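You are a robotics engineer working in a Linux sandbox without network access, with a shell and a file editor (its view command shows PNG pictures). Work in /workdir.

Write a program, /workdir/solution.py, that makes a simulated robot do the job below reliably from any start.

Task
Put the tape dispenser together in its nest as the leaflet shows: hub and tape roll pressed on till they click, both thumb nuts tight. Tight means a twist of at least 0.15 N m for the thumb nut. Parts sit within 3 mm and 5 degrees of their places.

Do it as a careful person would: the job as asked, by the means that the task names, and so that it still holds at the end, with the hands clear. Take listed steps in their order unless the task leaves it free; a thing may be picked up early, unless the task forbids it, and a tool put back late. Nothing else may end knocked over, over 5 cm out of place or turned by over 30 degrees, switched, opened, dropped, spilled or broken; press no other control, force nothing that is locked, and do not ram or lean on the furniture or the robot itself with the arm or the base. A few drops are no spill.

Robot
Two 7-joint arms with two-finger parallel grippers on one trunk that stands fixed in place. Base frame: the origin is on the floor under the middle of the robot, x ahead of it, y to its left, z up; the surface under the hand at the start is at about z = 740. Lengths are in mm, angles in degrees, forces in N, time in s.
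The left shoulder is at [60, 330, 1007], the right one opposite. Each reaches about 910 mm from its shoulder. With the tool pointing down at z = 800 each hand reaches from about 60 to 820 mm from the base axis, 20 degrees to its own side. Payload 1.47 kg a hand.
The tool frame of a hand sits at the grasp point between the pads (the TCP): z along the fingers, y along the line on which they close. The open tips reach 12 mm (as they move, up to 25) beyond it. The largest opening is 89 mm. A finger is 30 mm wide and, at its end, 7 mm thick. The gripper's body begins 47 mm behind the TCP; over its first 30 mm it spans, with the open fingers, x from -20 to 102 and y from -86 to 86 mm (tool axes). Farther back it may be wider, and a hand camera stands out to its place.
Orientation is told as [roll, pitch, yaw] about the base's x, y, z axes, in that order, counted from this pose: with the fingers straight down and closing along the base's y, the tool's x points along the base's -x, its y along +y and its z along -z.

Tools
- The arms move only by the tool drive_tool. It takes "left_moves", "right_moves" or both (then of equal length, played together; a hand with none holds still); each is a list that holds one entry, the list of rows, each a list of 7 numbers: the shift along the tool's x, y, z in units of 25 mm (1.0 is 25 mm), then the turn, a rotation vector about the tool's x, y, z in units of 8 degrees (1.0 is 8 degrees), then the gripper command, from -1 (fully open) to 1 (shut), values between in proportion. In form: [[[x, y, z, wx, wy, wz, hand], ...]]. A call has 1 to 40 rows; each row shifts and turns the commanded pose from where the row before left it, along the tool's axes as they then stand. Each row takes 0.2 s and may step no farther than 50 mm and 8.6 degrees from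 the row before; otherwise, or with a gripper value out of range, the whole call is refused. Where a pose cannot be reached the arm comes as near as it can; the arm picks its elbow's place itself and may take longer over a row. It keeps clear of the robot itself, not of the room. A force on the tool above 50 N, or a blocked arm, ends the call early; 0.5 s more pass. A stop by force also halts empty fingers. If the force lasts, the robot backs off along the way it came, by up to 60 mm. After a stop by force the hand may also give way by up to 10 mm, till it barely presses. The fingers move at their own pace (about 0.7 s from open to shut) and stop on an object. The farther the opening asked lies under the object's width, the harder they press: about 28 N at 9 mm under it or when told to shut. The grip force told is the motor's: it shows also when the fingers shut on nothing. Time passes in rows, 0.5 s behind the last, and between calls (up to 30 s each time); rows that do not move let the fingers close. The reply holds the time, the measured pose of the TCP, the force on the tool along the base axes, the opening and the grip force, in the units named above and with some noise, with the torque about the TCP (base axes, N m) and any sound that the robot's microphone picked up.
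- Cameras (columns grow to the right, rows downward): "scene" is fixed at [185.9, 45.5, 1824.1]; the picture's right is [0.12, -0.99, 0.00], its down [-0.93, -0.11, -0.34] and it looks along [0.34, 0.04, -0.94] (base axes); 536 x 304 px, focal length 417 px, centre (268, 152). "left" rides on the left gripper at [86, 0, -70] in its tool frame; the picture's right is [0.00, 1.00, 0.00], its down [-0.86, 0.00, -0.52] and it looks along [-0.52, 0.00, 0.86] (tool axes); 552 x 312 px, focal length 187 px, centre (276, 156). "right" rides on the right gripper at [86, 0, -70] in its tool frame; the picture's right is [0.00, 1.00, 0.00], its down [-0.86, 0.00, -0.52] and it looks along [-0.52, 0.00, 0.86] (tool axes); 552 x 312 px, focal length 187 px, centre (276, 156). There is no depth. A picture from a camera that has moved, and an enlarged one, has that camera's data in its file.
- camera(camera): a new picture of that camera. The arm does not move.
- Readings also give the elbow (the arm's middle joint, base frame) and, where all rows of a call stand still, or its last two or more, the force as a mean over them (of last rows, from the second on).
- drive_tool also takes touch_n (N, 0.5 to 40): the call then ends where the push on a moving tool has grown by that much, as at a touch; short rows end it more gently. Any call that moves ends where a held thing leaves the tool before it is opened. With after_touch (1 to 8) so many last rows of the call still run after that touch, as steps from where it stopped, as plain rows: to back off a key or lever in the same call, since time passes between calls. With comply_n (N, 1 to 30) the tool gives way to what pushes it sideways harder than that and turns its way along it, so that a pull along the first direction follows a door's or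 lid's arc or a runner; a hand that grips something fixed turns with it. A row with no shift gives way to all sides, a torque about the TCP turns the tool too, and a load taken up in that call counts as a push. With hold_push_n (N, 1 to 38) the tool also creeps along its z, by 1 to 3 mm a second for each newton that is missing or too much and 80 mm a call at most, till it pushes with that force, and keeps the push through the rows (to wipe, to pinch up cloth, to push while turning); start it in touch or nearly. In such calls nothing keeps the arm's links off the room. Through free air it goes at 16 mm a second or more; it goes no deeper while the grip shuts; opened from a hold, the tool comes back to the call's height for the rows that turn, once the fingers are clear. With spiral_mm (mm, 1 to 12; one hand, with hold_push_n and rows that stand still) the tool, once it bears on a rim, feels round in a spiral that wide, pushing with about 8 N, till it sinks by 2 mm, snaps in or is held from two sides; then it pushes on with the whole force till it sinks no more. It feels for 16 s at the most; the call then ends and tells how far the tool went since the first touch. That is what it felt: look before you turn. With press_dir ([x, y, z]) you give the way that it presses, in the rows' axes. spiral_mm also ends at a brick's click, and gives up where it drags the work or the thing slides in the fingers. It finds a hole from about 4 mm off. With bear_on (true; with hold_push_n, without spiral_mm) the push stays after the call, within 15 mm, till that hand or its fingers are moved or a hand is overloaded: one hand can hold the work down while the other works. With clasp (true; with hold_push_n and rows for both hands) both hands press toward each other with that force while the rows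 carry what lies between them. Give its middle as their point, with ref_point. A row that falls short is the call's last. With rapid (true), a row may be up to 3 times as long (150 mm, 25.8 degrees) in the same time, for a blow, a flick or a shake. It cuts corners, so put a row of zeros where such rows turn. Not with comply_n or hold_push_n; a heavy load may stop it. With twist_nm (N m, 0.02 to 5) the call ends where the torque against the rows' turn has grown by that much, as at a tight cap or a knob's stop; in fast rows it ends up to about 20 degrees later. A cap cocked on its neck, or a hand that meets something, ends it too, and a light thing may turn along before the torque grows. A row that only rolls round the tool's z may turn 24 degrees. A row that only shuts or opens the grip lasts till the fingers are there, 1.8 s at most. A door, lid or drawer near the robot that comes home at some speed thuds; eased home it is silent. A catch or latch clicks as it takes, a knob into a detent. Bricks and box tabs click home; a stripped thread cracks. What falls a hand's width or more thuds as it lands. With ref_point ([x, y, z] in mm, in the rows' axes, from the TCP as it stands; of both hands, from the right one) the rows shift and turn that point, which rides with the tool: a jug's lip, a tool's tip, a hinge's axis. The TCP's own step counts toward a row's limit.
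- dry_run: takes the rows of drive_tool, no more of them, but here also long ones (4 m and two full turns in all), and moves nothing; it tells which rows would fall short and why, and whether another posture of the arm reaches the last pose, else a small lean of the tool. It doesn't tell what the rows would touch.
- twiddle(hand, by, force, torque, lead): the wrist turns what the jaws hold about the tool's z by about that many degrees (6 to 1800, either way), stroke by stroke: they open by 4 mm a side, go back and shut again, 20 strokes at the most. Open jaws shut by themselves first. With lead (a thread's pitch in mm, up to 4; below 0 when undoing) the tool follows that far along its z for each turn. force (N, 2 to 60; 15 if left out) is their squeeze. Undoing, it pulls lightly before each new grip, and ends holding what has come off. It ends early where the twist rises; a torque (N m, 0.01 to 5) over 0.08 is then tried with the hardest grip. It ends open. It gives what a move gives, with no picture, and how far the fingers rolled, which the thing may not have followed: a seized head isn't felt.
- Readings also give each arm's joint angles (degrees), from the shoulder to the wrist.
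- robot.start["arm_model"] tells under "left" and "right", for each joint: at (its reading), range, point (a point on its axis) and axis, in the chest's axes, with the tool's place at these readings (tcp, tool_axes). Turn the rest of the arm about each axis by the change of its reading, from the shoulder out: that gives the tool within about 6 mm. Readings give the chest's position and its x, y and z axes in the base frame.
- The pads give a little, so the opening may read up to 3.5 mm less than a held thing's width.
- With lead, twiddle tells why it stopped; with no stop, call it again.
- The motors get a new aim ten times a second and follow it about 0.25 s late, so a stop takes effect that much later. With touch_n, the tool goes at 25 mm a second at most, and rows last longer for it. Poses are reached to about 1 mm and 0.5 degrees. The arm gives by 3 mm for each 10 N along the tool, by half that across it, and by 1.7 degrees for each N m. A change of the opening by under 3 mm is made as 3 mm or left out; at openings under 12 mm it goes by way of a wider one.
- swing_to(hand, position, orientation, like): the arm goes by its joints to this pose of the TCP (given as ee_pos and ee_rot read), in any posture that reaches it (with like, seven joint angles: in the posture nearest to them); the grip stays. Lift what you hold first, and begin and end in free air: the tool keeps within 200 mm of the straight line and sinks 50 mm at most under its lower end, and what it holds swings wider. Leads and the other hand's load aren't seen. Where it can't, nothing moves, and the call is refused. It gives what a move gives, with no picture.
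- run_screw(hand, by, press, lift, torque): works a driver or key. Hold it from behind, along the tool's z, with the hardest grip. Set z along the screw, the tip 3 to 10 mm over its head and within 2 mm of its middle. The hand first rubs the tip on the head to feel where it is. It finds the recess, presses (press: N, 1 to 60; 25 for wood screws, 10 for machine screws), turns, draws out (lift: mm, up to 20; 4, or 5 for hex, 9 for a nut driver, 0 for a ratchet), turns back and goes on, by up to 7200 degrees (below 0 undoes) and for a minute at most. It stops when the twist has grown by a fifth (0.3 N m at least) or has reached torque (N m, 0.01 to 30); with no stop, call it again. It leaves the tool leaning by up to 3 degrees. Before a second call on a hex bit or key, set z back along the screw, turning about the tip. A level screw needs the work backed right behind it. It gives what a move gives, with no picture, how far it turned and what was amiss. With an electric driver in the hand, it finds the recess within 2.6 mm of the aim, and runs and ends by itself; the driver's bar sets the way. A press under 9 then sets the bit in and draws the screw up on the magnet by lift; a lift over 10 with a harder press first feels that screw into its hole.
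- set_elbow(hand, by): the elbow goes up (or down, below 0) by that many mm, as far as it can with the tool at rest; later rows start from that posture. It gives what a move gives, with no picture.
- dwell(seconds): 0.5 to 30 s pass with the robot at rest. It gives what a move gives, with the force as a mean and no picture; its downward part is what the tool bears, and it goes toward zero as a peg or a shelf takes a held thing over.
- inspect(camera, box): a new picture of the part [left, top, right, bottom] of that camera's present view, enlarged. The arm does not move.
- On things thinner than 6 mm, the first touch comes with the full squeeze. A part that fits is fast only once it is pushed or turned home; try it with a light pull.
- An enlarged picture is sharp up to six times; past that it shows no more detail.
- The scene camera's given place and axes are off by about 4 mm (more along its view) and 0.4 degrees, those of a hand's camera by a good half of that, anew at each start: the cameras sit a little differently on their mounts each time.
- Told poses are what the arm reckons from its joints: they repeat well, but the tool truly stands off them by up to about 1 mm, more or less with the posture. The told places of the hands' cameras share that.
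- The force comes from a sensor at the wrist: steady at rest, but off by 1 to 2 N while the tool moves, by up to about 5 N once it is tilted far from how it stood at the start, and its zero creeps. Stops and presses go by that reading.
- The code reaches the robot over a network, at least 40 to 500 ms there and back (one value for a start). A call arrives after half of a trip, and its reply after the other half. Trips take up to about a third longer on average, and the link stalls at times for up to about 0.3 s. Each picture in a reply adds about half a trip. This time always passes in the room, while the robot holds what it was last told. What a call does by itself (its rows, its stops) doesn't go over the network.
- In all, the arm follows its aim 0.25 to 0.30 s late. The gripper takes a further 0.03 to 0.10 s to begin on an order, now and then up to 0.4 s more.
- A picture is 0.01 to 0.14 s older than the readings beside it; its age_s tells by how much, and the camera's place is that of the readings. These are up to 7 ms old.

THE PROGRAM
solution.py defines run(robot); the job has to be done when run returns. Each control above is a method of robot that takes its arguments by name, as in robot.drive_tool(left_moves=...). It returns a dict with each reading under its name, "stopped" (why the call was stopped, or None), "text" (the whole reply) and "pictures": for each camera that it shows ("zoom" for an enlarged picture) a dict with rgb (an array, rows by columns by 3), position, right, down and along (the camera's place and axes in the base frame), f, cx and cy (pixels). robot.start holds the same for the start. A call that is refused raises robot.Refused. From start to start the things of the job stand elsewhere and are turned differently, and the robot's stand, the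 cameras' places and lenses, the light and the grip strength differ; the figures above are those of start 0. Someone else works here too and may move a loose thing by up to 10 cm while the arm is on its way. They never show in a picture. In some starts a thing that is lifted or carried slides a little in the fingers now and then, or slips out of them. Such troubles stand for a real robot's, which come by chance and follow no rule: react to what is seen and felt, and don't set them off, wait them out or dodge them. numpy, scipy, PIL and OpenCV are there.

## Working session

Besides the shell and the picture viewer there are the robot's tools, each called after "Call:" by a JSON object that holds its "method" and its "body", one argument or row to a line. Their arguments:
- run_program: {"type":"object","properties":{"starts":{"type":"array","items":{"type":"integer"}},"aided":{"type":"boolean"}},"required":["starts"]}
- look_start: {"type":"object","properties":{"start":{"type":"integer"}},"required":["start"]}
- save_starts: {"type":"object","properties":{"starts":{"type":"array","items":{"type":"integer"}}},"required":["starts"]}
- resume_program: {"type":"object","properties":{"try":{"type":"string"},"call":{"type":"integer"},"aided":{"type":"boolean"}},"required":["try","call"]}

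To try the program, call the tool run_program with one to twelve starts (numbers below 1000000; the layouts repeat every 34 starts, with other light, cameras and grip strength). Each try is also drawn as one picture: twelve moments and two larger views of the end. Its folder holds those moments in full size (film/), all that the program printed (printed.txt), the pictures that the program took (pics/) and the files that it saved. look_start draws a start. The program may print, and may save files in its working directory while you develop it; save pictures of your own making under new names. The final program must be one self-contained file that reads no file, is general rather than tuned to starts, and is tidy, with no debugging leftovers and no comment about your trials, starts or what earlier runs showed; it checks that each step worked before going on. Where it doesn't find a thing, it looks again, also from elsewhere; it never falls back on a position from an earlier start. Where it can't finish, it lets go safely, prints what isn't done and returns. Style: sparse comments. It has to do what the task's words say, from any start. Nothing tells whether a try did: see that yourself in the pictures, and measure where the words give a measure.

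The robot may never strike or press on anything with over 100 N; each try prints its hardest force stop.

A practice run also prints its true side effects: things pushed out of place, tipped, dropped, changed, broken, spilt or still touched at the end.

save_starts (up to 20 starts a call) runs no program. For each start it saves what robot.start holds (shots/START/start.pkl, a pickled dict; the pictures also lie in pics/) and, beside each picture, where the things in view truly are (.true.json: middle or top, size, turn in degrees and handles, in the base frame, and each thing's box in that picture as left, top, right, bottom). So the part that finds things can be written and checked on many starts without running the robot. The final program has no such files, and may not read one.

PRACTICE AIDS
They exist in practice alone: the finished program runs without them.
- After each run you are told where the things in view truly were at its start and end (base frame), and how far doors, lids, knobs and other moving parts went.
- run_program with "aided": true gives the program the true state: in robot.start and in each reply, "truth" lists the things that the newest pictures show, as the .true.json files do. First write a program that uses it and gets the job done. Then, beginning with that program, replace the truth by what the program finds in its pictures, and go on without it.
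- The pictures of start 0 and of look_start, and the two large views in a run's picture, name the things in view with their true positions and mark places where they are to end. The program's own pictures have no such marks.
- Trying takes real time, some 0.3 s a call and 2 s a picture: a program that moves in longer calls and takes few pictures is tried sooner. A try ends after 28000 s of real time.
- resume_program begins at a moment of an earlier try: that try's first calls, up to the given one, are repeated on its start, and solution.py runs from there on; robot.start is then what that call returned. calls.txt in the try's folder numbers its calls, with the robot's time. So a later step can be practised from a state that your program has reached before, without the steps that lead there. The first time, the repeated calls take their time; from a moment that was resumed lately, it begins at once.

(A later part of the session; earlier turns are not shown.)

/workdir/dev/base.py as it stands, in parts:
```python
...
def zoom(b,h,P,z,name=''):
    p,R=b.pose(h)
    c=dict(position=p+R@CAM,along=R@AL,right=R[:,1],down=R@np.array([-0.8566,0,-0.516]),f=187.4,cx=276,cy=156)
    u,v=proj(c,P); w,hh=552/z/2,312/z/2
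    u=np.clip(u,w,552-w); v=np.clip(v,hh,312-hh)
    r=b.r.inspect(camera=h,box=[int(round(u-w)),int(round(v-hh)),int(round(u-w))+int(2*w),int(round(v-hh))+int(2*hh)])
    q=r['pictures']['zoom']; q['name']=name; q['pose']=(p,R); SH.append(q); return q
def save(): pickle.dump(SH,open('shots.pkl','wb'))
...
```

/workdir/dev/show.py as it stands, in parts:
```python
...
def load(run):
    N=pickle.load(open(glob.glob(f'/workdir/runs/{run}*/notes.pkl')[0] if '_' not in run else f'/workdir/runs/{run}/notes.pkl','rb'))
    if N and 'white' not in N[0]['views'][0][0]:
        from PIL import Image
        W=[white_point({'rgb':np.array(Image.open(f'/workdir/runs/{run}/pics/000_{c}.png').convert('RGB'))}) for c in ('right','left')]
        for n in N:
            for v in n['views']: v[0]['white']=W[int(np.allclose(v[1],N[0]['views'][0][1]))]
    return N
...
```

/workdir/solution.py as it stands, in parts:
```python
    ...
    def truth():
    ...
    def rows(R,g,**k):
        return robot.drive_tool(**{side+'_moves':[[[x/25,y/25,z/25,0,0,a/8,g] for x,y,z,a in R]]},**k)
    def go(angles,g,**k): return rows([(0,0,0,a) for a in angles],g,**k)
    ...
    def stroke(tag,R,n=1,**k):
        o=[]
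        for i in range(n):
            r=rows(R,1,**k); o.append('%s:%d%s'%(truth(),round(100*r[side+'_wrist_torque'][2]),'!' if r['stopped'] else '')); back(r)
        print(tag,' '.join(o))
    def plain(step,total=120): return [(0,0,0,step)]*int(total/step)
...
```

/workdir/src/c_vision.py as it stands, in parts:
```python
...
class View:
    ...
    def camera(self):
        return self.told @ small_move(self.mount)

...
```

```bash
cd /workdir && sed -n 215,445p src/e_job.py
```

```text
        self.spot(views)
        note("survey", self.leaflet.min(0, initial=9999), self.leaflet.max(0, initial=0), views=views, items=[(t.pose, t.kind) for t in self.things if t.pose is not None])

    def views_of(self, p, radius, covers=()):
        """Up to three views, from places well apart, down on what lies round the point p."""
        arm, options, eyes, views = self.nearest(p), [], [], []
        for x, y, roll, tilt in product(range(-200, 121, 40), range(-120, 121, 40), (0, 60, -60), (15, 30, 45)):
            eye = np.array([p[0] + x, p[1] + y, TABLE_Z + 250])
            T = pointing_down(eye, heading(eye - arm.shoulder) + roll, tilt) @ pose(-arm.eye[:3, 3])
            u, v, w = apply(inv(T @ arm.eye), p)
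            if abs(u) < w and -0.55 * w < v < 0.1 * w:
                options.append((np.hypot(x, y) + abs(roll) + 2 * tilt, eye, T))
        for _, eye, T in sorted(options, key=lambda option: option[0]):
            if len(eyes) < 3 and distance_to(eyes, eye) > 75 and self.rate(arm, T, OPEN, self.leaflet, 10):
                self.travel(arm, T)
                eyes.append(eye)
                views.append(arm.look(p + grid((radius, radius), (radius, radius))[:, :3], covers))
        return views

    def examine(self, kind, T):
        """Looks closely whether a part lies at about T. Gives the quality and its pose."""
        views = self.views_of(apply(T, kind.middle), kind.radius + 5)
        if len(views) < 2:
            return 0, T
        quality, T = fit_freely(kind, T, views)
        note("examine", kind.name, quality, T, views=views, items=[(T, kind)])
        return quality, T

    def search(self, thing, near):
        """Looks for a part from one place after another, starting nearest to where it was."""
        kind, seat, thing.pose = thing.kind, self.seat(thing), None
        others = [(t.pose, t.kind.body) for t in self.parts if t.pose is not None and t.kind.colour == kind.colour]
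        others += [(self.nest.pose, Shape((12, 17, *RIM)))] * (kind.colour == "grey")
        places = [(x, y) for x in (380, 510, 640, 770, 890) for y in range(-450, 451, 100)]
        views, tried, best = [], [], (0, None)
        guesses = [(1, raised(seat, 6))] if distance_to(near, seat[:3, 3]) < 60 else []
        for x, y in sorted(places, key=lambda p: np.hypot(*(p - near[:2]))):
            views.append(self.scan(self.arms[int(y + 110 * np.sign(near[1]) < 0)], x, y, 350))
            self.spot(views[-1:])
            note("search", kind.name, x, y, views=views[-1:], items=[(t.pose, t.kind) for t in self.things if t.pose is not None])
            guesses += detect_fallen(views, kind, others, self.leaflet)
            guesses += [] if thing.pose is None else [(0.9, thing.pose)]
            thing.pose, enough = None, max(0.75 - 0.01 * len(views), 0.55)
            for quality, T in sorted(guesses, key=lambda guess: -guess[0]):
                fresh = distance_to(tried, apply(T, kind.middle)) > 4
                if fresh and best[0] < enough and quality > max(0.7 - 0.05 * len(views), 0.35):
                    tried.append(apply(T, kind.middle))
                    best = max(best, self.examine(kind, T), key=lambda found: found[0])
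            quality, T = best
            if quality >= enough:
                off, slack = (inv(seat) @ T)[:3, 3], 20 if kind in (HUB, TAPE, NUT) else 2
                thing.fitted = np.hypot(*off[:2]) < 2 and off[2] < slack and lean(T) < 2 and not kind.turns
                thing.pose = seat if thing.fitted else T
                return
        raise Trouble(f"the {kind.name} was not found")

    def sight(self, thing, plan):
        """Measures a part from over its grasp. Tells whether the plan still holds."""
        arm, kind = plan.arm, thing.kind
        over = self.aloft(plan.start @ plan.hold)
        aside = pose(-60 * unit(over[:3, 0] * (1, 1, 0))) @ over
        if not self.rate(arm, aside, OPEN, self.leaflet, 10):
            aside = pose(-50 * unit((over[:3, 3] - arm.shoulder) * (1, 1, 0))) @ over
        views = []
        for T in (aside, over):
            self.travel(arm, T)
            views.append(arm.look(thing.corners))
        wide = arm.look()
        tilt = 8 if kind is PLATE or 1 < lean(plan.start) % 90 < 89 else 0
        spread = (6, 6, 4 if tilt else 1.5, tilt, tilt, 5 if kind.turns or toppled(plan.start) else 0)
        T, match = fit(kind.marks_at(plan.start), plan.start, views, spread, 4, pose(thing.middle),
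                       grid((8, 0.8), (8, 0.8), (3, 1.5)))
        note("sight", kind.name, T, inv(plan.start) @ T, match, views=views + [wide], items=[(T, kind)])
        self.spot([wide])
        T = raised(T, max(kind.sunk(T), 0))
        if kind is NUT and not toppled(T) and agreement(NUT_COLLAR, T, views[1]) > 0.2:
            T = T @ kind.flip
        thing.pose = T if match.min() > GOOD_MATCH - 0.1 * toppled(T) else None
        points = self.obstacles(thing, T[:3, 3])
        return thing.pose is T and self.rate(arm, T @ plan.hold, plan.opening, points, 0.5, CLEAR_Z - T[2, 3])

    def in_hand(self, arm):
        """Measures how the held part lies in the fingers, where it is likelier to slide than to swivel."""
        kind, expected = arm.load.kind, arm.tool @ arm.held
        if arm.gap < 1:
            raise Trouble(f"the {kind.name} slipped out")
        view, needed = arm.look(apply(expected, kind.body.corners)), GOOD_MATCH - 0.1
        for swivel, tries in ((0.4, grid(0, (1.5, 0.75), (12, 0.6))), (1.5, grid((3, 1), (1, 1), (18, 1), 0, (20, 2)))):
            T, (match,) = fit(kind.marks_at(expected), expected, [view], (0.6, 1, 2, 0.5, swivel, 1), 2,
                              arm.tool @ pose((0, 0, 17)), tries)
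            if match > needed:
                note("in hand", pose((0, 0, -17)) @ inv(arm.tool) @ T @ inv(expected) @ arm.tool @ pose((0, 0, 17)), match, arm.gap, views=[view], items=[(T, kind)], held=arm.held, tool=arm.tool)
                arm.held, needed = inv(arm.tool) @ T, match + 0.06

    def sight_seat(self, thing, arm):
        """Measures, from where the hand is now, the nest and the frame in it."""
        covers = self.covers(self.frame) + ([(arm.tool @ arm.held, thing.kind.body)] if arm.load else [])
        view = arm.look(self.nest.corners, covers + self.covers())
        nest, (match,) = fit(NEST.marks, self.nest.pose, [view], (1, 1, 0, 0, 0, 0.2))
        note("nest", inv(self.nest.pose) @ nest, match)
        if match > GOOD_MATCH:
            self.nest.pose = nest
        if not self.frame.fitted:
            return
        view.covers[1:], T = covers, self.nest.pose @ FRAME_IN_NEST
        self.frame.pose, _ = fit(NESTED_FRAME_MARKS, T, [view], (0.5, 0.5, 0, 0, 0, 0.3), 1, T @ pose(FRAME.middle),
                                 grid((1, 0.5), (1, 0.5)))
        note("frame", inv(T) @ self.frame.pose, _, views=[view], items=[(self.frame.pose, FRAME)])

    # ------------------------------------------------------------ planning

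    def obstacles(self, without, near):
        points = np.vstack([self.leaflet] + [apply(t.pose, t.kind.body.points) for t in self.things
                                             if t is not without and t.pose is not None])
        distance = np.linalg.norm(points[:, :2] - near[:2], axis=1)
        return points[distance < 130 + 1.3 * (points[:, 2] - TABLE_Z)]

    @staticmethod
    def rate(arm, T, gap, points, least=0.5, lift=0):
        """The cost of having the hand at T and `lift` over it, or None where it can't be."""
        if tilt_of(T) > 72 or not (arm.reaches(T) and arm.reaches(raised(T, lift))):
            return None
        room = clearance(T, gap, points[points[:, 2] > lowest(T, gap) - 10])
        balks = sum(angle_between(T, B) < 20 and distance_to(B[:3, 3], T[:3, 3]) < 70 for B in arm.balked)
        cost = (arm.roll(T) / 100) ** 2 + max(tilt_of(T) - 40, 0) / 5 + 12 / min(room + 1, 10) + 10 * balks
        return cost if room > least else None

    def plan(self, thing, start, goals):
        """The cheapest way to take the part from `start` to one of the goals, or None."""
        kind, best = thing.kind, None
        here = self.obstacles(thing, start[:3, 3])
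        there = [self.obstacles(thing, goal[:3, 3]) for goal in goals]

        def ways(arm, hold, place, gap, points):
            return [(cost, gap, T) for T in spins(kind, place)
                    if (cost := self.rate(arm, T @ hold, gap, points, 0.5, CLEAR_Z - T[2, 3]))]

        for (cost, grip, hold), arm in product(holds(kind, start, goals[0]), self.arms):
            if best and best.cost < cost + 2.4:
                break
            picks = [(c + extra, gap, T) for extra, spare in ((0, 18), (3, 7))
                     for c, gap, T in ways(arm, hold, start, grip.width + spare, here)]
            puts = picks and [way for goal, points in zip(goals, there)
                              for way in ways(arm, hold, goal, grip.width + grip.play, points)]
            if puts:
                pick, put = (min(options, key=lambda way: way[0]) for options in (picks, puts))
                if not best or cost + pick[0] + put[0] < best.cost:
                    best = Plan(cost + pick[0] + put[0], arm, grip, hold, pick[1], pick[2], put[2])
        return best

    def relay(self, thing, goal):
        """A plan that puts the part on a free spot from which it gets on: standing if that can be, else lying.
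        An arched cover is tipped over its end, from where it rolls onto its back."""
        kind = thing.kind
        taken = np.vstack([apply(t.pose, t.kind.body.points) for t in self.things if t.pose is not None])
        places = [np.array([x, y, TABLE_Z]) for x in range(380, 740, 40) for y in range(-360, 361, 40)]
        places = [place for place in places if distance_to(taken, place) > max(kind.radius + 10, 40)]
        centre = (450, 0.5 * thing.middle[1] * toppled(thing.pose))
        places = sorted(places, key=lambda p: distance_to(p, centre) - min(distance_to(taken, p), 120))[:10]
        lifts = (0, 3, 6, 12) if kind is NUT and toppled(thing.pose) else (0,)
        rests = kind.rests[:1 + toppled(thing.pose)] + [ON_HEAD] * int(kind is NUT and upside_down(thing.pose))
        if kind.rest_at(thing.pose) is ARCHED:
            rests = [ON_END, ARCHED]

        def lays(k, place):
            yaws = range(0, 360, 90) if k else range(0, kind.turns or 1, 45)
            return [kind.lying(rests[k], place, yaw) for yaw in yaws]

        for (k, rest), place in product(enumerate(rests), places):
            puts, onward = lays(k, place), [raised(T, min(lifts[-1], 6)) for T in lays(k - 1, place)] if k else [goal]
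            for lift, T in product(lifts, puts):
                first = self.plan(thing, thing.pose, [raised(T, lift)])
                if first and rest is ON_END:
                    if distance_to(taken, place + 50 * T[:3, 1]) > 60:
                        return first
                elif first and (second := self.plan(thing, T, onward)) and (second.cost < 25 or rest is ARCHED):
                    return first
        return None

    # ------------------------------------------------------------ handling

    def pick(self, thing, plan):
        arm, kind = plan.arm, thing.kind
        grasp = thing.pose @ plan.hold
        way = thing.pose[:3, 2] * (kind.height - plan.grip.point[2] + 8)
        if toppled(thing.pose):
            way = 35 * unit(UP - grasp[2, 1] * grasp[:3, 1])
        arm.asked_gap = plan.opening
        arm.settle(pose(way) @ grasp)
        if not arm.feel(-way):
            short = np.linalg.norm(arm.tool[:3, 3] - grasp[:3, 3])
            if short > 3:
                raise Trouble(f"the fingers met something at the {kind.name}")
            arm.move(raised(arm.aim, 0.7))
        arm.jaws(0)
        if abs(arm.gap - plan.grip.width) > 2.5:
            arm.jaws(plan.opening)
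            raise Trouble(f"the fingers missed the {kind.name}")
        x, _, z = (inv(arm.tool) @ grasp)[:3, 3]
        arm.load, arm.held, arm.heard = thing, pose((x, 0, z)) @ inv(plan.hold), ""
        note("closed", arm.gap, inv(arm.tool) @ grasp)
        arm.move(pose(12 * unit(way)) @ arm.aim, stride=8)

    def carry(self, arm, goal):
        """Takes the held part over a goal and looks how it lies in the fingers."""
        self.travel(arm, self.aloft(goal @ inv(arm.held), arm.gap, apply(arm.held, arm.load.kind.body.corners)))
        self.in_hand(arm)

    @staticmethod
    def let_go(arm, play=5):
        if arm.asked_gap == 0 and arm.gap > 1:
            arm.jaws(arm.gap + play)
        arm.load = None
        if lowest(arm.tool, arm.gap) < CLEAR_Z - 2:
            arm.withdraw(UP * (CLEAR_Z - lowest(arm.tool, arm.gap)))
        if arm.asked_gap < OPEN or arm.gap < OPEN - 5:
            arm.jaws(OPEN)

    def set_down(self, arm, goal):
        thing = arm.load
        self.carry(arm, goal)
        if arm.play(arm.line(arm.aim, raised(goal, 6) @ inv(arm.held)), touch_n=6):
            arm.feel(-10 * UP, 3, 1.5)
        self.let_go(arm, 10)
        thing.pose = raised(goal, thing.kind.sunk(goal))

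    def insert(self, thing, plan):
        arm, kind = plan.arm, thing.kind
        spin = pose(R=(inv(self.seat(thing)) @ plan.goal)[:3, :3])

        def tool_at(height):
```

```bash
cd /workdir && cat src/b_parts.py; cat dev/e2.sh; cat dev/body_swap.py; cat dev/mkres.py; cat solution.py | tail -60; ls runs | tail -30
```

```text
# ---------------------------------------------------------------- the dispenser

TABLE_Z = 740.0
STUD_A, STUD_B, PIN, STOP_PIN = (-78, -33), (-43, 41), (-54, -45), (-26, 55)
STUD_TOP = 73
FRAME_OUTLINE = np.vstack([[(15.9, 43.2), (-26.25, 58.6), (-48.2, 49.9), (-77.4, 25.2), (-98.2, -5.5), (-88.5, -37.0),
                            (-84.75, -42.6), (-55.1, -52.1), (8.1, -45.2)], arc(46.1, -66, 58, 11)])
FRAME_WALL = [(-95.5, -8.2), (-85.3, 4.5), (-75.5, 22.75), (-56.3, 38.7),
              (-59.0, 41.0), (-77.3, 24.7), (-87.2, 7.1), (-98.4, -6.0)]
PLATE_OUTLINE = np.array([(-31.7, -9.8), (-19.9, -19.7), (-20.8, -40.9), (-16.0, -45.7), (-8.2, -45.7),
                          (3.8, -35.8), (9.7, -20.0), (10.8, -3.5), (16.0, 17.6), (31.9, 33.5),
                          (30.9, 43.3), (24.3, 47.2), (16.4, 44.3), (-10.9, 21.0), (-21.1, 2.8)])
PLATE_HOLES = ((-12.0, -36.7), (23.0, 37.3))
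COVER_AXIS, COVER_EYE = (0, -38), (-43, 3)
FRAME_IN_NEST = flat_pose(25.07, -4.91, 12)


def tube(z0, z1, outer, inner, at=(0, 0)):
    return z0, z1, circle(outer, at), circle(inner, at)


def face(z, *loops):
    return Shape((z - 0.1, z, *loops))


LIGHT, DARK, PLAIN = 1, -1, 0
UPRIGHT, ON_SIDE, ON_BACK, ON_HEAD = np.eye(3), turn((0, 90, 0)), turn((-90, 0, 0)), turn((0, 180, 0))
ARCHED, ON_END = (turn((90, 0, 0)) @ turn((0, 0, angle)) for angle in (7.7, 100))


class Kind:
    """A kind of thing. `body` is its bulk and `patch` what shows in its colour. `marks` are the outlines that
    fix its pose, each with what lies inside it: a colour, or LIGHT, DARK or PLAIN for a bare edge. It looks the
    same every `turns` degrees (0 if round), and `falls` are the ways it lies after a fall."""

    def __init__(self, name, colour, body, marks=None, patch=None, turns=0, falls=()):
        self.name, self.colour, self.body, self.turns = name, colour, body, turns
        self.rests = [UPRIGHT, *falls]
        self.patch = patch or body
        self.marks = marks or [(self.patch, colour)]
        low, high = body.corners.min(0), body.corners.max(0)
        self.middle, self.height = (low + high) / 2, high[2]
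        self.radius = np.linalg.norm(body.corners - self.middle, axis=1).max()
        self.flip = pose(self.height * UP, turn((0, 180, 0)))

    def lying(self, rest, at, yaw):
        """Its pose on the table, turned by `rest` and then by `yaw`, with its middle over `at`."""
        R = turn(yaw * UP) @ rest
        return pose((*(at - R @ self.middle)[:2], TABLE_Z - (self.body.corners @ R[2]).min()), R)

    def sunk(self, T):
        """How far it would reach below the table's top at pose T."""
        return TABLE_Z - apply(T, self.body.corners)[:, 2].min()

    def rest_at(self, T):
        return max(self.rests, key=lambda rest: rest[2] @ T[2, :3]) if toppled(T) else UPRIGHT

    def marks_at(self, T):
        return self.marks[:1] if toppled(T) else self.marks


BOARD = box(-99.9, 99.9, -79.9, 79.9)
RIM = [grown(FRAME_OUTLINE, by) + FRAME_IN_NEST[:2, 3] for by in (11.1, 0.7)]
NEST = Kind("nest", "wood", Shape((0, 12, BOARD), (12, 17, *RIM)), turns=360,
            marks=[(face(12, BOARD), "wood")], patch=face(12, BOARD, RIM[0]) + face(12, RIM[1]))
REST = Kind("plate rest", "wood", turns=180,
            body=Shape((0, 4, box(-30, 30, -45, 45)), (4, 14, box(-30, 30, -26, -18)), (4, 14, box(-30, 30, 18, 26))))

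FRAME_PLASTIC = Shape((5, 57, FRAME_WALL), (5, 41, circle(5, n=12)), (5, 20, circle(2.5, STOP_PIN, 8)))
FRAME_STEEL = Shape((5, 55, circle(2.5, PIN, 12)),
                    *[(5, z, circle(r, at, 12)) for at in (STUD_A, STUD_B) for z, r in ((57, 4), (STUD_TOP, 3))])
FRAME = Kind("frame", "orange", Shape((0, 5, FRAME_OUTLINE)) + FRAME_PLASTIC + FRAME_STEEL, turns=360,
             patch=Shape((0, 5, FRAME_OUTLINE)) + FRAME_PLASTIC)
NESTED_FRAME_MARKS = [(face(5, FRAME_OUTLINE) + FRAME_PLASTIC, LIGHT)]

HUB_STEPS = ((0, 2, 42.1), (2, 32, 37.3), (32, 35, 36.5), (35, 38, 35.7))
HUB = Kind("hub", "orange", Shape(*[tube(*step, 34) for step in HUB_STEPS], (0, 38, circle(10))),
           marks=[(Shape(*[(z0, z1, circle(r)) for z0, z1, r in HUB_STEPS]), "orange"), (face(38, circle(33.95)), DARK),
                  (face(37.8, circle(9.85)), LIGHT), (face(36.9, circle(5.15)), DARK)])
TAPE = Kind("tape roll", "yellow", Shape(tube(0, 48, 49.4, 38)), patch=face(48, circle(49.2), circle(40.7)),
            marks=[(face(48, circle(49.2)), PLAIN), (face(48, circle(40.7)), PLAIN)],
            falls=[turn((0, 15, 0)), turn((0, 32, 0))])
SLEEVE = Kind("guide sleeve", "grey", Shape((0, 50, circle(6.5))), patch=face(50, circle(7)), falls=[ON_SIDE],
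              marks=[(Shape((0.5, 49.5, circle(6.45))), PLAIN), (face(50, circle(6.15)), LIGHT),
                     (face(50, circle(3.93)), DARK)])
ROLLER = Kind("rubber roller", "grey", Shape((0, 50, circle(14))), falls=[ON_SIDE],
              marks=[(Shape((0.4, 49.7, circle(13.95))), PLAIN), (face(48.8, circle(4.32)), DARK)])
COVER_WALL = np.vstack([arc(56, 23.5, 130.7, 20, COVER_AXIS), arc(53.2, 130.7, 23.5, 20, COVER_AXIS)])
COVER = Kind("palm cover", "blue", Shape((0, 50, COVER_WALL), (0, 50, circle(7.35, COVER_EYE))), turns=360,
             falls=[ON_BACK, ARCHED])
RIB_MIDDLE, RIB_HEADING = (-3.0, 0.5), 64.7
RIB = apply(flat_pose(*RIB_MIDDLE, 0, RIB_HEADING), np.c_[box(-15, 15, -6, 6), np.zeros(4)])[:, :2]
PLATE = Kind("side plate", "blue", Shape((0, 4, PLATE_OUTLINE), (4, 13, RIB)), turns=360,
             marks=[(Shape((0.4, 3.8, PLATE_OUTLINE), (3.8, 12, RIB)), "blue"),
                    (Shape(*[(3.7, 3.8, circle(3.6, hole)) for hole in PLATE_HOLES]), PLAIN)])
NUT = Kind("thumb nut", "grey", Shape((0, 12, circle(11.5))), falls=[ON_SIDE],
           marks=[(Shape((2.2, 11.4, circle(11.4))), PLAIN), (face(12, circle(3.2)), DARK)])
NUT_COLLAR = [(face(12, circle(8)), PLAIN)]  # shows only on a nut that lies upside down
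PLATE_AT = np.subtract(STUD_A, PLATE_HOLES[0])
ASSEMBLED_MARKS = [(Shape((57.4, 60.8, PLATE_OUTLINE + PLATE_AT), (60.8, 69, RIB + PLATE_AT)), "blue"),
                   (face(55.7, circle(49.2)), PLAIN), (face(55.7, circle(40.7)), PLAIN)]
LEAFLET_WIDTH = 420
LEAFLET = np.array([(0.48 * z - 2, y, z) for z in steps(0, 270, 8)
                    for y in steps(-LEAFLET_WIDTH / 2 - 5, LEAFLET_WIDTH / 2 + 5, 8)])
KINDS = (NEST, REST, FRAME, HUB, TAPE, SLEEVE, ROLLER, COVER, PLATE, NUT)
#!/bin/sh
python - "$1" <<'EOP'
import sys
open('/workdir/solution.py','w').write(open('/workdir/dev/exp2.py').read().replace('#BODY',sys.argv[1]))
EOP
    a, b = job.parts[-2:]
    for t, p in zip((b, a), ((599, -257), (748, -317.6))):
        t.pose, t.fitted = flat_pose(*p, 740, 0), False
    job.things[1].pose = flat_pose(708.6, -126.5, 740, 90)
    job.leaflet = apply(flat_pose(815, 20, 740, 0), LEAFLET)
    play = Arm.play
    st = {}
    def play2(self, poses, **k):
        r = play(self, poses, **k)
        if 'twist_nm' in k:
            t = robot.camera(camera=self.side).get('truth') or []
            n = min((x for x in t if x['name'] == 'thumb nut'), key=lambda x: np.hypot(*(x['centre'][:2] - self.tool[:2, 3])))
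            pl = [(x['centre'][2], x['tilt'], x['foot_top_z']) for x in t if x['name'] == 'side plate']
            note('TRUE', n['yaw'], (st.get('y', 0) - n['yaw'] + 90) % 360 - 90, n['centre'][2], n['foot_top_z'], pl); st['y'] = n['yaw']
        return r
    Arm.play = play2
    for t in (b, a):
        job.persist(job.install, t)
    job.park()
"""usage: mkres.py RUN body.py : appends a resume harness (everything fitted) to solution.py"""
from show import *
import base64,zlib,subprocess
run=sys.argv[1]; s=pickle.load(open('/workdir/shots/0/start.pkl','rb'))
log=open(f'/workdir/runs/{run}/log.txt').read()
import re
mounts={m[1]:[float(x) for x in m[2].split()] for m in re.finditer(r'# calibrated (\w+) \[(.*?)\]',log)}
m=re.search(r'# calibrated left.*<(\S+) (\S+) .* (\S+)>',log); nest=[float(x) for x in m.groups()]
subprocess.run('/workdir/build.sh')
open('/workdir/solution.py','a').write(f'''
def _run(robot):
    robot.start=dict(robot.start); robot.start["arm_model"]={s['arm_model']!r}
    robot.start["pictures"]={{side:robot.camera(camera=side)["pictures"][side] for side in ("left","right")}}
    job=Job(robot)
    for arm in job.arms: arm.mount[:]={mounts!r}[arm.side]
    job.nest.pose=flat_pose({nest[0]},{nest[1]},740,{nest[2]}); job.nest.fitted=True
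    for t in job.parts: t.pose=job.seat(t); t.fitted=True
'''+open(sys.argv[2]).read())
import numpy as np
def run(robot):
    s=robot.start; side=min(("left","right"),key=lambda h:s[h+'_ee_pos'][2]); p=np.array(s[side+'_ee_pos'])
    st={'last':None,'sum':0,'pl':None}
    def truth():
        t=robot.camera(camera=side).get("truth") or []
        nut=min((x for x in t if x['name']=='thumb nut'),key=lambda x:np.hypot(x['centre'][0]-p[0],x['centre'][1]-p[1]))
        if st['last'] is not None: st['sum']+=(st['last']-nut['yaw']+180)%360-180
        st['last']=nut['yaw']
        pl=[(x['tilt'],int(x['centre'][2])%100)+((int(x['yaw']),) if abs(x['yaw']+90)>2 else ()) for x in t if x['name'] in('side plate','dispenser frame')]
        e='' if pl==st['pl'] else str(pl).replace(' ','')
        st['pl']=pl
        return e+'%d'%st['sum']
    def rows(R,g,**k):
        return robot.drive_tool(**{side+'_moves':[[[x/25,y/25,z/25,0,0,a/8,g] for x,y,z,a in R]]},**k)
    def go(angles,g,**k): return rows([(0,0,0,a) for a in angles],g,**k)
    OP=1-2*27/89; y0=s[side+'_ee_rot'][2]
    def back(r):
        go([0],OP); a=r[side+'_ee_rot'][2]-y0; a=(a+180)%360-180
        go([a/8]*8,OP); return go([0],1)
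    def stroke(tag,R,n=1,**k):
        o=[]
        for i in range(n):
            r=rows(R,1,**k); o.append('%s:%d%s'%(truth(),round(100*r[side+'_wrist_torque'][2]),'!' if r['stopped'] else '')); back(r)
        print(tag,' '.join(o))
    def plain(step,total=120): return [(0,0,0,step)]*int(total/step)
    r=go([0],1); print(truth(),'grip',r[side+'_grip_force'],st['last'],p)
    stroke('24',plain(24),10)
    go([0],OP); print(truth())
041_start170
041_start171
041_start172
042_start173
042_start174
042_start175
042_start176
042_start177
042_start178
042_start179
042_start180
042_start181
042_start182
042_start183
042_start184
043_start180
044_start180
045_start180
046_start180
047_start180
048_start180
049_start180
050_start180
051_start180
052_start180
053_start180
054_start180
055_start180
056_start180
057_start180
```

```bash
cd /workdir && for i in 049 050 051 052 053 054 055 056 057; do echo "== $i"; cat runs/${i}_start180/printed.txt | cut -c1-600; done; grep -E "seated|TROUBLE|confirm" runs/048_start180/log.txt | cut -c1-200; sed -n 445,500p src/e_job.py; ls runs/042_start180; head -5 runs/042_start180/calls.txt
```

```text
== 049
(2,16,8,24)0 grip 27.7 21.0
[{'name': 'side plate', 'centre': [594.0, 81.0, 816.0], 'size': [64.0, 91.0, 13.0], 'yaw': -90.0, 'tilt': 2, 'foot_top_z': [808.0, 824.0]}]
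(2,15,7,23)80 0.03
87:0 (2,15,7,24)95:3 103:4 111:4 119:5 (2,16,7,24)127:8 135:7 (3,16,7,24)143:10 151:12 (3,16,7,25)159:12 167:13 (3,16,6,25)174:18 180:11 (3,16,7,24)188:-2 (3,15,6,24)196:1 [-3.8, -1.2, 0.7]
(4,15,5,25)203:17 208:22 211:20 212:15 213:11 215:20 219:19 (4,15,5,26)222:18 225:18 226:15 227:18 230:25 (5,15,5,26)233:22 234:20 235:14 [-0.2, -0.2, -0.4]
236:20 238:23 240:21 241:17 241:17 243:23 245:24 247:21 247:16 248:24 250:25 251:23 252:17 252:19 254:27 [0.5, -2.3, -0.1]
254:24 255:18 255:20 257:26 (4,15,6,25)260:10 266:9 (4,15,5,25)271:3 (4,15,5,26)272:0 (5,15,5,26)272:16 274:28 275:25 275:18 275:22 277:29 279:31 [0.6, -1.8, -0.4]
279
== 050
True 790.1218329210499
True 791.080002576376
False 791.080002576376
the left arm fell short
== 051
True 790.2355924546309
True 791.0797275092907
False 791.0797275092907
the left arm fell short
== 052
[{'name': 'dispenser frame', 'centre': [594.0, 42.0, 788.0], 'size': [144.0, 110.0, 73.0], 'yaw': -90.0, 'tilt': 0, 'foot_top_z': [752.0, 825.0]}, {'name': 'side plate', 'centre': [594.0, 81.0, 815.0], 'size': [64.0, 91.0, 13.0], 'yaw': -90.0, 'tilt': 5, 'foot_top_z': [805.0, 826.0]}, {'name': 'thumb nut', 'centre': [631.0, 59.0, 819.0], 'size': [23.0, 23.0, 12.0], 'yaw': 56.0, 'tilt': 1, 'foot_top_z': [812.0, 825.0]}, {'name': 'thumb nut', 'centre': [557.0, 94.0, 819.0], 'size': [23.0, 23.0, 12.0], 'yaw': -131.0, 'tilt': 0, 'foot_top_z': [812.0, 825.0]}]
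True 790.2795344968068
True 791.1414310972237
== 053
5 [-1.8  0.7  4.2] 846.8 [(4, [594.0, 81.0, 815.0], [806.0, 825.0])]
10 [-4.7 -1.4 10.1] 846.8 [(3, [594.0, 81.0, 815.0], [806.0, 825.0])]
20 [-7.3 -4.1 20.6] 846.8 [(2, [595.0, 83.0, 816.0], [808.0, 824.0])]
30 [-10.3  -5.6  30.4] 846.8 [(1, [596.0, 83.0, 816.0], [809.0, 823.0])]
[(5, [594.0, 81.0, 815.0], [805.0, 826.0])]
2 [(5, [594.0, 81.0, 815.0], [805.0, 826.0])]
10 [(5, [594.0, 81.0, 815.0], [805.0, 826.0])]
30 [(5, [594.0, 81.0, 815.0], [805.0, 826.0])]
== 054
== 055
(1,16,8,23)0 grip 27.7 109.0
(1,16,8,24)81 -0.02
(1,16,8,23)88:3 96:2 104:3 (2,16,8,24)112:2 (2,16,7,24)120:3 128:3 (3,16,7,24)136:1 144:2 (3,16,6,25)152:1 160:0 168:2 (4,16,6,25)176:0 (4,16,7,26)184:3 192:3 200:2 [-2.7, -0.5, -1.6]
(3,16,8,25)208:2 216:3 224:3 (4,16,8,25)232:3 (4,17,8,27)240:1 248:4 (4,17,8,26)256:4 264:5 272:11 (4,17,8,27)279:9 (4,18,8,27)285:12 (4,17,8,27)292:21 299:19 (4,17,8,26)306:20 312:22 [-0.3, 0.2, -0.5]
315:19 317:19 318:16 319:19 (4,17,8,27)323:26 326:21 (4,18,8,27)329:21 329:17 330:23 (4,18,8,28)331:29 (4,18,8,27)333:27 333:14 333:19 (4,17,8,27)334:31 335:29 [-0.5, 0.2, -0.5]
335
== 056
[(0,88),(1,16)]0 grip 27.7 109.0 [631.5  57.7 841.8]
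pre [(0,89),(2,16)]121:2 [(0,88),(4,17)]241:1
6 [(0,89),(4,17)]313:25 [(0,88),(4,17)]321:11 [(0,88),(4,18)]329:17 332:24 [(0,88),(4,17)]335:25 [(0,89),(4,17)]338:26
24 [(0,88),(4,17)]339:30 340:27 341:25 [(0,89),(4,17)]343:21 345:15 [(0,88),(4,17)]346:21
346
== 057
[(0,88),(1,16)]0 grip 27.7 109.0 [631.5  57.7 841.8]
24 [(0,89),(2,16)]121:-3 [(0,88),(4,17)]241:-1 312:27 315:24 [(0,89),(4,17)]318:23 [(0,88),(4,17)]321:7 324:15 326:16 [(0,89),(4,17)]328:15 [(0,88),(4,18)]330:20
329
# confirm <-0.5 -0.0 7.1|-0.0 -0.0 0.0> 0.82 @4
# seated <0.0 0.0 0.0|0.0 0.0 0.0> <-0.6 0.1 1.0|-0.6 0.6 0.1> 2.40 [0.91 0.93 0.92] @5
# confirm <-0.7 0.3 1.0|-0.0 -0.0 0.0> 0.81 @6
# confirm <-0.5 0.1 6.5|0.0 -0.0 -0.0> 0.85 @11
# seated <0.0 0.0 0.0|0.0 0.0 0.0> <-1.2 0.4 0.9|-0.3 -0.1 0.6> 1.83 [0.88 0.89 0.88] @12
# confirm <-1.2 0.6 1.3|-0.0 0.0 -0.0> 0.80 @13
        def tool_at(height):
            return raised(self.seat(thing) @ spin, height) @ inv(arm.held)

        def height():
            return (arm.tool @ arm.held)[2, 3] - self.seat(thing)[2, 3]

        self.carry(arm, plan.goal)
        end = RELEASE[kind] - (0 if kind is TAPE else 2)
        for attempt in range(4):
            arm.lower(tool_at(ENTRY[kind] + 15))
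            self.sight_seat(thing, arm)
            self.in_hand(arm)
            arm.settle(tool_at(ENTRY[kind] + 2.5))
            for force in (4, 8):
                arm.feel(UP * (end - height()), force, 2.5)
                note("down", inv(self.seat(thing) @ spin) @ arm.tool @ arm.held, arm.force)
                if not RELEASE[kind] + 3 < height() < ENTRY[kind] - 3:
                    break
            if height() > RELEASE[kind] + 3 and (attempt or height() < ENTRY[kind] - 0.5):
                arm.spiral()
                note("spiral", inv(self.seat(thing) @ spin) @ arm.tool @ arm.held, arm.force)
            if height() < RELEASE[kind] + 3 or (kind in (HUB, TAPE) and height() < 20):
                return self.let_go(arm, plan.grip.play)
            arm.withdraw(UP * (ENTRY[kind] + 8 - height()))
        raise Trouble(f"the {kind.name} does not go on")

    def rise(self, thing):
        """Looks how far over its seat a part lies. A part that isn't there counts as loose again."""
        kind, seat = thing.kind, self.seat(thing)
        marks = NESTED_FRAME_MARKS if kind is FRAME else kind.marks
        pivot = seat @ pose((*COVER_EYE, 0)) if kind is COVER else seat
        above = apply(seat, kind.middle + 120 * UP)
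        for elsewhere in (False, True):
            arm = self.nearest(above, 0 if elsewhere else 1000)
            if elsewhere:
                self.travel(arm, pointing_down(above, heading(above - arm.shoulder)) @ pose((60, 0, 0)))
            view = arm.look(apply(seat, kind.body.corners), self.covers(self.frame, thing))
            T, (match,) = fit(marks, seat, [view], (0.5, 0.5, 4, 0.2, 0.2, 3 if kind.turns else 0), 3, pivot,
                              grid((1, 1), (1, 1), (20, 1), 0, 0, (6, 1.5) if kind is COVER else 0))
            note("confirm", inv(seat) @ T, match, views=[view], items=[(T, kind)])
            if match > GOOD_MATCH - 0.15:
                thing.fitted = True
                thing.pose = flat_pose(*T[:2, 3], seat[2, 3], heading(T[:, 0])) if kind is FRAME else seat
                return T[2, 3] - seat[2, 3]
        thing.fitted, thing.turned = False, 0
        raise Trouble(f"the {kind.name} is not at its seat")

    def bring(self, thing, aside=False):
        """One pick of the part, which takes it to its seat or to a free spot on the way there. Where no hand
        gets at it, a neighbour is moved instead. Tells whether the part was moved."""
        goal = raised(self.seat(thing), RELEASE[thing.kind])
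        plan = not (aside or toppled(thing.pose)) and self.plan(thing, thing.pose, [goal])
        relay = (not plan or plan.cost > 33 or lean(thing.pose) > 20) and self.relay(thing, goal)
        plan = relay or plan
        if not plan:
            near = [t for t in self.parts if t is not thing and not t.fitted and t.pose is not None
calls.txt
film
film.png
log.txt
notes.pkl
pics
printed.txt
solution.py
1 2.2 s drive_tool
2 3.9 s drive_tool
3 7.6 s swing_to
4 10.8 s swing_to
5 12.7 s drive_tool
```

```bash
cd /workdir && cat dev/body_side.py; cat dev/side.py; ls shots/0 shots/0/pics; python -c "
import json,glob
f=sorted(glob.glob('shots/0/pics/*.true.json'))[0]
print(json.dumps(json.load(open(f)))[:1500])"; ls runs/054_start180 runs/054_start180/pics; cat runs/054_start180/log.txt | cut -c1-220 | head -40
```

```text
    job.leaflet = apply(flat_pose(815, 20, 740, 0), LEAFLET)
    for arm in job.arms: job.let_go(arm)
    print([x for x in robot.camera(camera='right')['truth'] if x['name'] in ('side plate','dispenser frame','thumb nut')])
    ims = []
    for arm, target, h, d, spots in ((job.arms[1], (557, 93, 812), -25, 165, [(557, 93, 810)]),
                                     (job.arms[0], (600, 75, 812), 245, 190, [(557, 93, 810), (628, 60, 810)])):
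        eye = np.array(target) - d * np.array([np.cos(np.radians(h)), np.sin(np.radians(h)), 0])
        T = pointing_down(eye, h + 180, -38) @ pose(-arm.eye[:3, 3])
        print(arm.reaches(T), lowest(T, OPEN))
        try:
            job.travel(arm, job.aloft(T)); arm.lower(T)
            for s in spots:
                ims.append(arm.look(np.array([s], float)).picture['rgb'])
        except Trouble as t: print(t)
import glob,sys,numpy as np
from PIL import Image
rows=[]
for r in sys.argv[1:]:
    fs=sorted(glob.glob(f'/workdir/runs/{r}*/pics/*zoom.png'))[-3:]
    rows.append(np.hstack([np.array(Image.open(f).convert('RGB').rotate(180))[:230] for f in fs]))
a=np.vstack(rows)/255.
Image.fromarray((a**0.7*255).astype('uint8')).save('/workdir/dev/a.png')
shots/0:
pics
start.pkl

shots/0/pics:
000_left.json
000_left.png
000_left.true.json
000_right.json
000_right.png
000_right.true.json
000_scene.json
000_scene.png
000_scene.true.json
{"time_s": 0.0, "things": [{"name": "dispenser frame", "centre": [442.0, 372.0, 776.0], "size": [144.0, 110.0, 73.0], "yaw": 23.0, "tilt": 0, "foot_top_z": [740.0, 813.0], "box": [340, 65, 411, 130]}, {"name": "guide sleeve", "centre": [660.0, 329.0, 765.0], "size": [13.0, 13.0, 50.0], "yaw": 39.0, "tilt": 0, "foot_top_z": [740.0, 790.0], "box": [330, 178, 340, 194]}, {"name": "rubber roller", "centre": [737.0, 173.0, 765.0], "size": [28.0, 28.0, 50.0], "yaw": -19.0, "tilt": 0, "foot_top_z": [740.0, 790.0], "box": [269, 197, 280, 218]}, {"name": "palm cover", "centre": [714.0, -111.0, 765.0], "size": [102.0, 35.0, 50.0], "yaw": -177.0, "tilt": 0, "foot_top_z": [740.0, 790.0], "box": [158, 181, 175, 213]}, {"name": "side plate", "centre": [755.0, -233.0, 746.0], "size": [64.0, 91.0, 13.0], "yaw": 87.0, "tilt": 0, "foot_top_z": [740.0, 753.0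], "box": [128, 194, 145, 217]}, {"name": "roll hub", "centre": [448.0, 120.0, 759.0], "size": [84.0, 84.0, 38.0], "yaw": 40.0, "tilt": 0, "foot_top_z": [740.0, 778.0], "box": [227, 80, 269, 124]}, {"name": "spare tape roll", "centre": [507.0, -72.0, 764.0], "size": [99.0, 99.0, 48.0], "yaw": -115.0, "tilt": 0, "foot_top_z": [740.0, 788.0], "box": [129, 106, 189, 157]}, {"name": "thumb nut", "centre": [607.0, -115.0, 746.0], "size": [23.0, 23.0, 12.0], "yaw": -11.0, "tilt": 0, "foot_top_z": [740.0, 752.0], "box": [154, 160, 166, 170]}, {"name": "thumb nut", "centre": [607.0, -63.0, 746.0], "size": [23.0, 23.0, 12.0], "yaw": 28.0, "tilt": 0, 
runs/054_start180:
calls.txt
film
film.png
log.txt
notes.pkl
pics
printed.txt
solution.py

runs/054_start180/pics:
314_zoom.json
314_zoom.png
315_left.json
315_left.png
316_right.json
316_right.png
319_zoom.json
319_zoom.png
320_zoom.json
320_zoom.png
321_zoom.json
321_zoom.png
322_zoom.json
322_zoom.png
1 camera camera=left -> t=None  | 
2 camera camera=right -> t=None  | 
3 drive_tool right_moves=18 -> t=403.8 [666.0,20.9,887.2] [-0.5,80.0,179.8] [-1.2,0.2,-0.2] [-0.01,-0.1,-0.02] 88.9 [63.4,39.7,-28.4,104.0,-121.7,41.0,158.6] | 
4 swing_to hand=right position=[665.92 20.40 887.43] orientation=[0.00 80.00 180.00] like=[39.81 35.64 0.00 105.82 -127.47 52.61 149.85] -> t=405.2 [665.9,20.8,887.4] [0.1,80.0,-179.8] [-1.3,0.1,-0.3] [0.0,-0.1,-0.01] 88
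5 inspect camera=right box=[93 0 293 113] -> t=None  | 
6 inspect camera=right box=[92 67 315 193] -> t=None  | 
7 inspect camera=right box=[256 0 455 113] -> t=None  | 
8 inspect camera=right box=[234 67 456 193] -> t=None  | 
# cpu 0
```

```bash
cd /workdir && cat > /tmp/body.txt <<'EOF'
def shot(): robot.inspect(camera=side,box=[230,116,322,168])
    stroke('pre',plain(24),2)
    go([0],OP); shot(); robot.camera(camera=side); go([0],1)
    for i in range(8):
        r=rows(plain(3),1); t=truth(); go([0],OP); go([-15]*8,OP); shot(); go([0],1); print(t, r[side+'_wrist_torque'], r[side+'_contact_force'], r.get('heard'))
EOF
dev/e2.sh "$(cat /tmp/body.txt)"; tail -8 solution.py; cat src/a_geo.py | sed -n 1,192p
```

```text
    def plain(step,total=120): return [(0,0,0,step)]*int(total/step)
    r=go([0],1); print(truth(),'grip',r[side+'_grip_force'],st['last'],p)
    def shot(): robot.inspect(camera=side,box=[230,116,322,168])
    stroke('pre',plain(24),2)
    go([0],OP); shot(); robot.camera(camera=side); go([0],1)
    for i in range(8):
        r=rows(plain(3),1); t=truth(); go([0],OP); go([-15]*8,OP); shot(); go([0],1); print(t, r[side+'_wrist_torque'], r[side+'_contact_force'], r.get('heard'))
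    go([0],OP); print(truth())
from collections import namedtuple
from functools import cached_property
from itertools import groupby, product

import cv2
import numpy as np
from scipy.optimize import least_squares
from scipy.spatial.transform import Rotation

UP = np.array([0.0, 0.0, 1.0])


# ---------------------------------------------------------------- geometry

def turn(vector):
    """Rotation matrix of a rotation vector in degrees."""
    return cv2.Rodrigues(np.radians(np.asarray(vector, float)))[0]


def turn_vector(R):
    return np.degrees(Rotation.from_matrix(R).as_rotvec())


def pose(p=(0, 0, 0), R=None):
    T = np.eye(4)
    T[:3, 3] = p
    if R is not None:
        T[:3, :3] = R
    return T


def flat_pose(x, y, z, yaw=0.0):
    return pose((x, y, z), turn((0, 0, yaw)))


def inv(T):
    return pose(-T[:3, :3].T @ T[:3, 3], T[:3, :3].T)


def apply(T, P):
    return np.asarray(P, float) @ T[:3, :3].T + T[:3, 3]


def small_move(x):
    return pose(x[:3], turn(x[3:6]))


def raised(T, dz):
    return pose((0, 0, dz)) @ T


def same(A, B):
    return np.allclose(A[:3, 3], B[:3, 3], atol=2) and np.allclose(A[:3, :3], B[:3, :3], atol=0.01)


def unit(v):
    return v / np.maximum(np.linalg.norm(v, axis=-1, keepdims=True), 1e-9)


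def heading(v):
    return np.degrees(np.arctan2(v[1], v[0]))


def lean(T):
    return np.degrees(np.arccos(np.clip(T[2, 2], -1, 1)))


def toppled(T):
    return lean(T) > 55


def upside_down(T):
    return lean(T) > 125


def angle_between(A, B):
    return np.degrees(np.arccos(np.clip(((A[:3, :3] * B[:3, :3]).sum() - 1) / 2, -1, 1)))


def distance_to(points, p):
    """The least distance, seen from above, from p to the points."""
    return np.linalg.norm(np.reshape(points, (-1, 3))[:, :2] - p[:2], axis=1).min(initial=np.inf)


def steps(first, last, step):
    return np.linspace(first, last, int(np.ceil(abs(last - first) / step)) + 1)


def arc(r, a0, a1, n, at=(0, 0)):
    a = np.radians(np.linspace(a0, a1, n))
    return np.c_[at[0] + r * np.cos(a), at[1] + r * np.sin(a)]


def circle(r, at=(0, 0), n=32):
    return arc(r * (1 + 3.3 / n ** 2), 0, 360, n + 1, at)[:-1]


def box(x0, x1, y0, y1):
    return np.array([[x0, y0], [x1, y0], [x1, y1], [x0, y1]], float)


def grown(loop, by):
    d = unit(np.roll(loop, -1, 0) - loop)
    n = np.c_[d[:, 1], -d[:, 0]]
    m = np.roll(n, 1, 0)
    return loop + by * (n + m) / (1 + (n * m).sum(1))[:, None]


class Shape:
    """A union of upright prisms, each (bottom, top, outline, *holes), all loops counter-clockwise."""

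    def __init__(self, *prisms):
        self.source = prisms
        self.prisms = []
        for z0, z1, outline, *holes in prisms:
            loops = [np.asarray(outline, float)] + [np.asarray(h, float)[::-1] for h in holes]
            a, b, before = (np.vstack([np.roll(loop, k, 0) for loop in loops]) for k in (0, -1, 1))
            self.prisms.append((z0, z1, a, b, before))
        self.corners = np.vstack([np.c_[p, np.full(len(p), z)] for z0, z1, a, b, _ in self.prisms
                                  for p, z in ((a, z0), (b, z0), (a, z1), (b, z1))])

    def __add__(self, other):
        return Shape(*self.source, *other.source)

    def hit(self, eye, P, reach):
        """Whether the rays from eye to P, followed to `reach` times their length, meet the shape."""
        D = P - eye
        dz = np.where(np.abs(D[:, 2]) < 1e-9, 1e-9, D[:, 2])
        out = np.zeros(len(P), bool)
        for z0, z1, a, b, _ in self.prisms:
            ta, tb = (z0 - eye[2]) / dz, (z1 - eye[2]) / dz
            t0, t1 = np.maximum(np.minimum(ta, tb), 0), np.minimum(np.maximum(ta, tb), reach)
            k = np.flatnonzero((t1 > t0) & ~out)
            d = D[k, :2]
            across = np.c_[-d[:, 1], d[:, 0]]
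            A, B = a - eye[:2], b - eye[:2]
            sa, sb = across @ A.T, across @ B.T
            i, j = np.nonzero((sa > 0) != (sb > 0))
            w = (sa[i, j] / (sa[i, j] - sb[i, j]))[:, None]
            t = ((A[j] * (1 - w) + B[j] * w) * d[i]).sum(1) / (d[i] ** 2).sum(1)
            early = np.bincount(i, t <= t0[k][i], len(k))
            within = np.bincount(i, (t > t0[k][i]) & (t < t1[k][i]), len(k))
            out[k] = (early % 2 == 1) | (within > 0)
        return out

    def outline(self, eye, step):
        """Points of the outline as seen from eye, with the outward direction and the tangent at each."""
        first, second, base = [], [], 0
        for z0, z1, a, b, before in self.prisms:
            n = len(a)
            to_eye = eye[:2] - a
            front, front_before = (to_eye[:, 0] * d[:, 1] > to_eye[:, 1] * d[:, 0] for d in (b - a, a - before))
            for keep, i, j in ((front != (eye[2] < z0), 0, 1), (front != (eye[2] > z1), 2, 3),
                               (front != front_before, 0, 2)):
                k = base + np.flatnonzero(keep)
                first.append(k + i * n)
                second.append(k + j * n)
            base += 4 * n
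        i, j = np.concatenate(first), np.concatenate(second)
        length = np.linalg.norm(self.corners[j] - self.corners[i], axis=1)
        ends = np.cumsum(length)
        s = np.arange(step / 2, ends[-1], step)
        k = np.searchsorted(ends, s)
        i, j, t = i[k], j[k], (1 - (ends[k] - s) / length[k])[:, None]
        along = self.corners[j] - self.corners[i]
        P = self.corners[i] + t * along
        N = unit(np.cross(along, P - eye))
        N[self.hit(eye, P + 0.05 * N, 9)] *= -1
        keep = ~(self.hit(eye, P + 0.05 * N, 9) | self.hit(eye, P + 0.8 * N, 9))
        return P[keep], N[keep], unit(along[keep])

    def paint(self, canvas, pixels):
        """Fill the shape's picture, given the pixel of each of its corners."""
        pixels = np.round(pixels * 16).astype(np.int32)
        for _, _, *loops in self.source:
            ends = np.cumsum([len(loop) for loop in loops])
            own, pixels = pixels[:4 * ends[-1]].reshape(4, -1, 2), pixels[4 * ends[-1]:]
            cv2.fillPoly(canvas, np.split(own[2], ends[:-1]), 1, shift=4)
            for side in own[[0, 1, 3, 2]].transpose(1, 0, 2).copy():
                cv2.fillConvexPoly(canvas, side, 1, shift=4)

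    @cached_property
    def points(self):
        """Points spread over the walls and tops."""
        out = []
        for z0, z1, a, b, _ in self.prisms:
            rim = np.vstack([np.linspace(p, q, int(np.hypot(*(q - p)) / 3) + 1, False) for p, q in zip(a, b)])
            out += [np.c_[rim, np.full(len(rim), z)] for z in np.linspace(z1, z0, int((z1 - z0) / 10) + 2)]
            (x0, y0), (x1, y1) = a.min(0), a.max(0)
            grid = np.mgrid[x0:x1:5, y0:y1:5, z1:z1 + 0.5].reshape(3, -1).T
            out.append(grid[self.hit(UP * 1e4, grid - 0.01 * UP, 1)])
        return np.vstack(out)
```

Call:
{"method": "resume_program", "body": {
  "try": "048_start180",
  "call": 380,
  "aided": true
}}

```text
start 180: the program ran to its end; ended at 675 s after 66 calls; force stops 0; side effects: none; picture: runs/058_start180/film.png
truly, at the start (base frame, mm): dispenser frame middle [416.0, 262.0, 776.0], turned -143.0 degrees; guide sleeve middle [556.0, 239.0, 765.0], turned 126.0 degrees; rubber roller middle [731.0, 214.0, 765.0], turned -168.0 degrees; palm cover middle [726.0, 89.0, 765.0], turned 161.0 degrees; side plate middle [364.0, -199.0, 746.0], turned 56.0 degrees; roll hub middle [495.0, -119.0, 759.0], turned 26.0 degrees; spare tape roll middle [584.0, -340.0, 764.0], turned 0.0 degrees; thumb nut middle [748.0, -318.0, 746.0], turned 178.0 degrees; thumb nut middle [598.0, -257.0, 746.0], turned -106.0 degrees
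truly, at the end (base frame, mm): dispenser frame middle [593.0, 41.0, 788.0], turned -91.0 degrees; guide sleeve middle [546.0, 69.0, 783.0], turned 110.0 degrees; rubber roller middle [558.0, 94.0, 783.0], turned 102.0 degrees; palm cover middle [626.0, 14.0, 783.0], turned -93.0 degrees; side plate middle [595.0, 81.0, 817.0], turned -91.0 degrees; roll hub middle [590.0, 15.0, 777.0], turned 39.0 degrees; spare tape roll middle [590.0, 15.0, 784.0], turned 29.0 degrees; thumb nut middle [748.0, -318.0, 746.0], turned 178.0 degrees; thumb nut middle [631.0, 57.0, 818.0], turned 104.0 degrees; plate rest middle [710.0, -130.0, 747.0], turned -90.0 degrees; dispenser leaflet middle [906.0, 19.0, 873.0], turned -90.0 degrees
[(0,88),(1,16)]0 grip 27.7 109.0 [631.5  57.7 841.8]
pre [(0,89),(2,16)]121:-3 [(0,88),(4,17)]241:-1
314 [0.01, -0.09, 0.21] [-0.4, -0.3, -0.8] None
[(0,88),(4,18)]330 [-0.05, -0.07, 0.22] [0.0, -2.4, -0.4] None
[(0,88),(4,17)]335 [-0.04, -0.06, 0.27] [0.1, -2.3, -0.5] None
340 [-0.01, -0.06, 0.34] [0.0, -0.9, -0.5] None
347 [-0.04, -0.06, 0.23] [-0.1, -1.2, -0.7] None
[(0,89),(4,17)]354 [-0.07, -0.08, 0.17] [-0.1, -2.4, -0.7] None
[(0,88),(4,17)]359 [-0.06, -0.05, 0.22] [-0.1, -0.2, -0.8] None
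[(0,89),(4,17)]365 [-0.09, -0.04, 0.2] [-2.5, -1.0, -0.7] None
[(0,88),(4,17)]365
```

```bash
cd /workdir && ls runs/058_start180/pics | tail -30 | tr '\n' ' '; python - <<'EOF'
import glob,numpy as np
from PIL import Image
fs=sorted(glob.glob('/workdir/runs/058_start180/pics/*zoom.png'))[-9:]
w=sorted(glob.glob('/workdir/runs/058_start180/pics/*left.png'))[-1:]
im=[np.array(Image.open(f).convert('RGB')) for f in fs[-3:]+w]
Image.fromarray(np.vstack([np.hstack(im[:2]),np.hstack(im[2:])])).save('/workdir/dev/a.png')
EOF
tail -3 runs/058_start180/calls.txt
```

```text
455_right.json 455_right.png 458_zoom.json 458_zoom.png 461_right.json 461_right.png 464_zoom.json 464_zoom.png 468_right.json 468_right.png 471_zoom.json 471_zoom.png 474_right.json 474_right.png 477_zoom.json 477_zoom.png 480_right.json 480_right.png 483_zoom.json 483_zoom.png 487_right.json 487_right.png 490_zoom.json 490_zoom.png 493_right.json 493_right.png 496_zoom.json 496_zoom.png 499_right.json 499_right.png 444 674.0 s drive_tool
445 675.0 s drive_tool
446 675.2 s cameraTraceback (most recent call last):
  File "<stdin>", line 6, in <module>
    return _nx.concatenate(arrs, 0, dtype=dtype, casting=casting)
           ~~~~~~~~~~~~~~~^^^^^^^^^^^^^^^^^^^^^^^^^^^^^^^^^^^^^^^
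ValueError: all the input array dimensions except for the concatenation axis must match exactly, but along dimension 1, the array at index 0 has size 1104 and the array at index 1 has size 552
```

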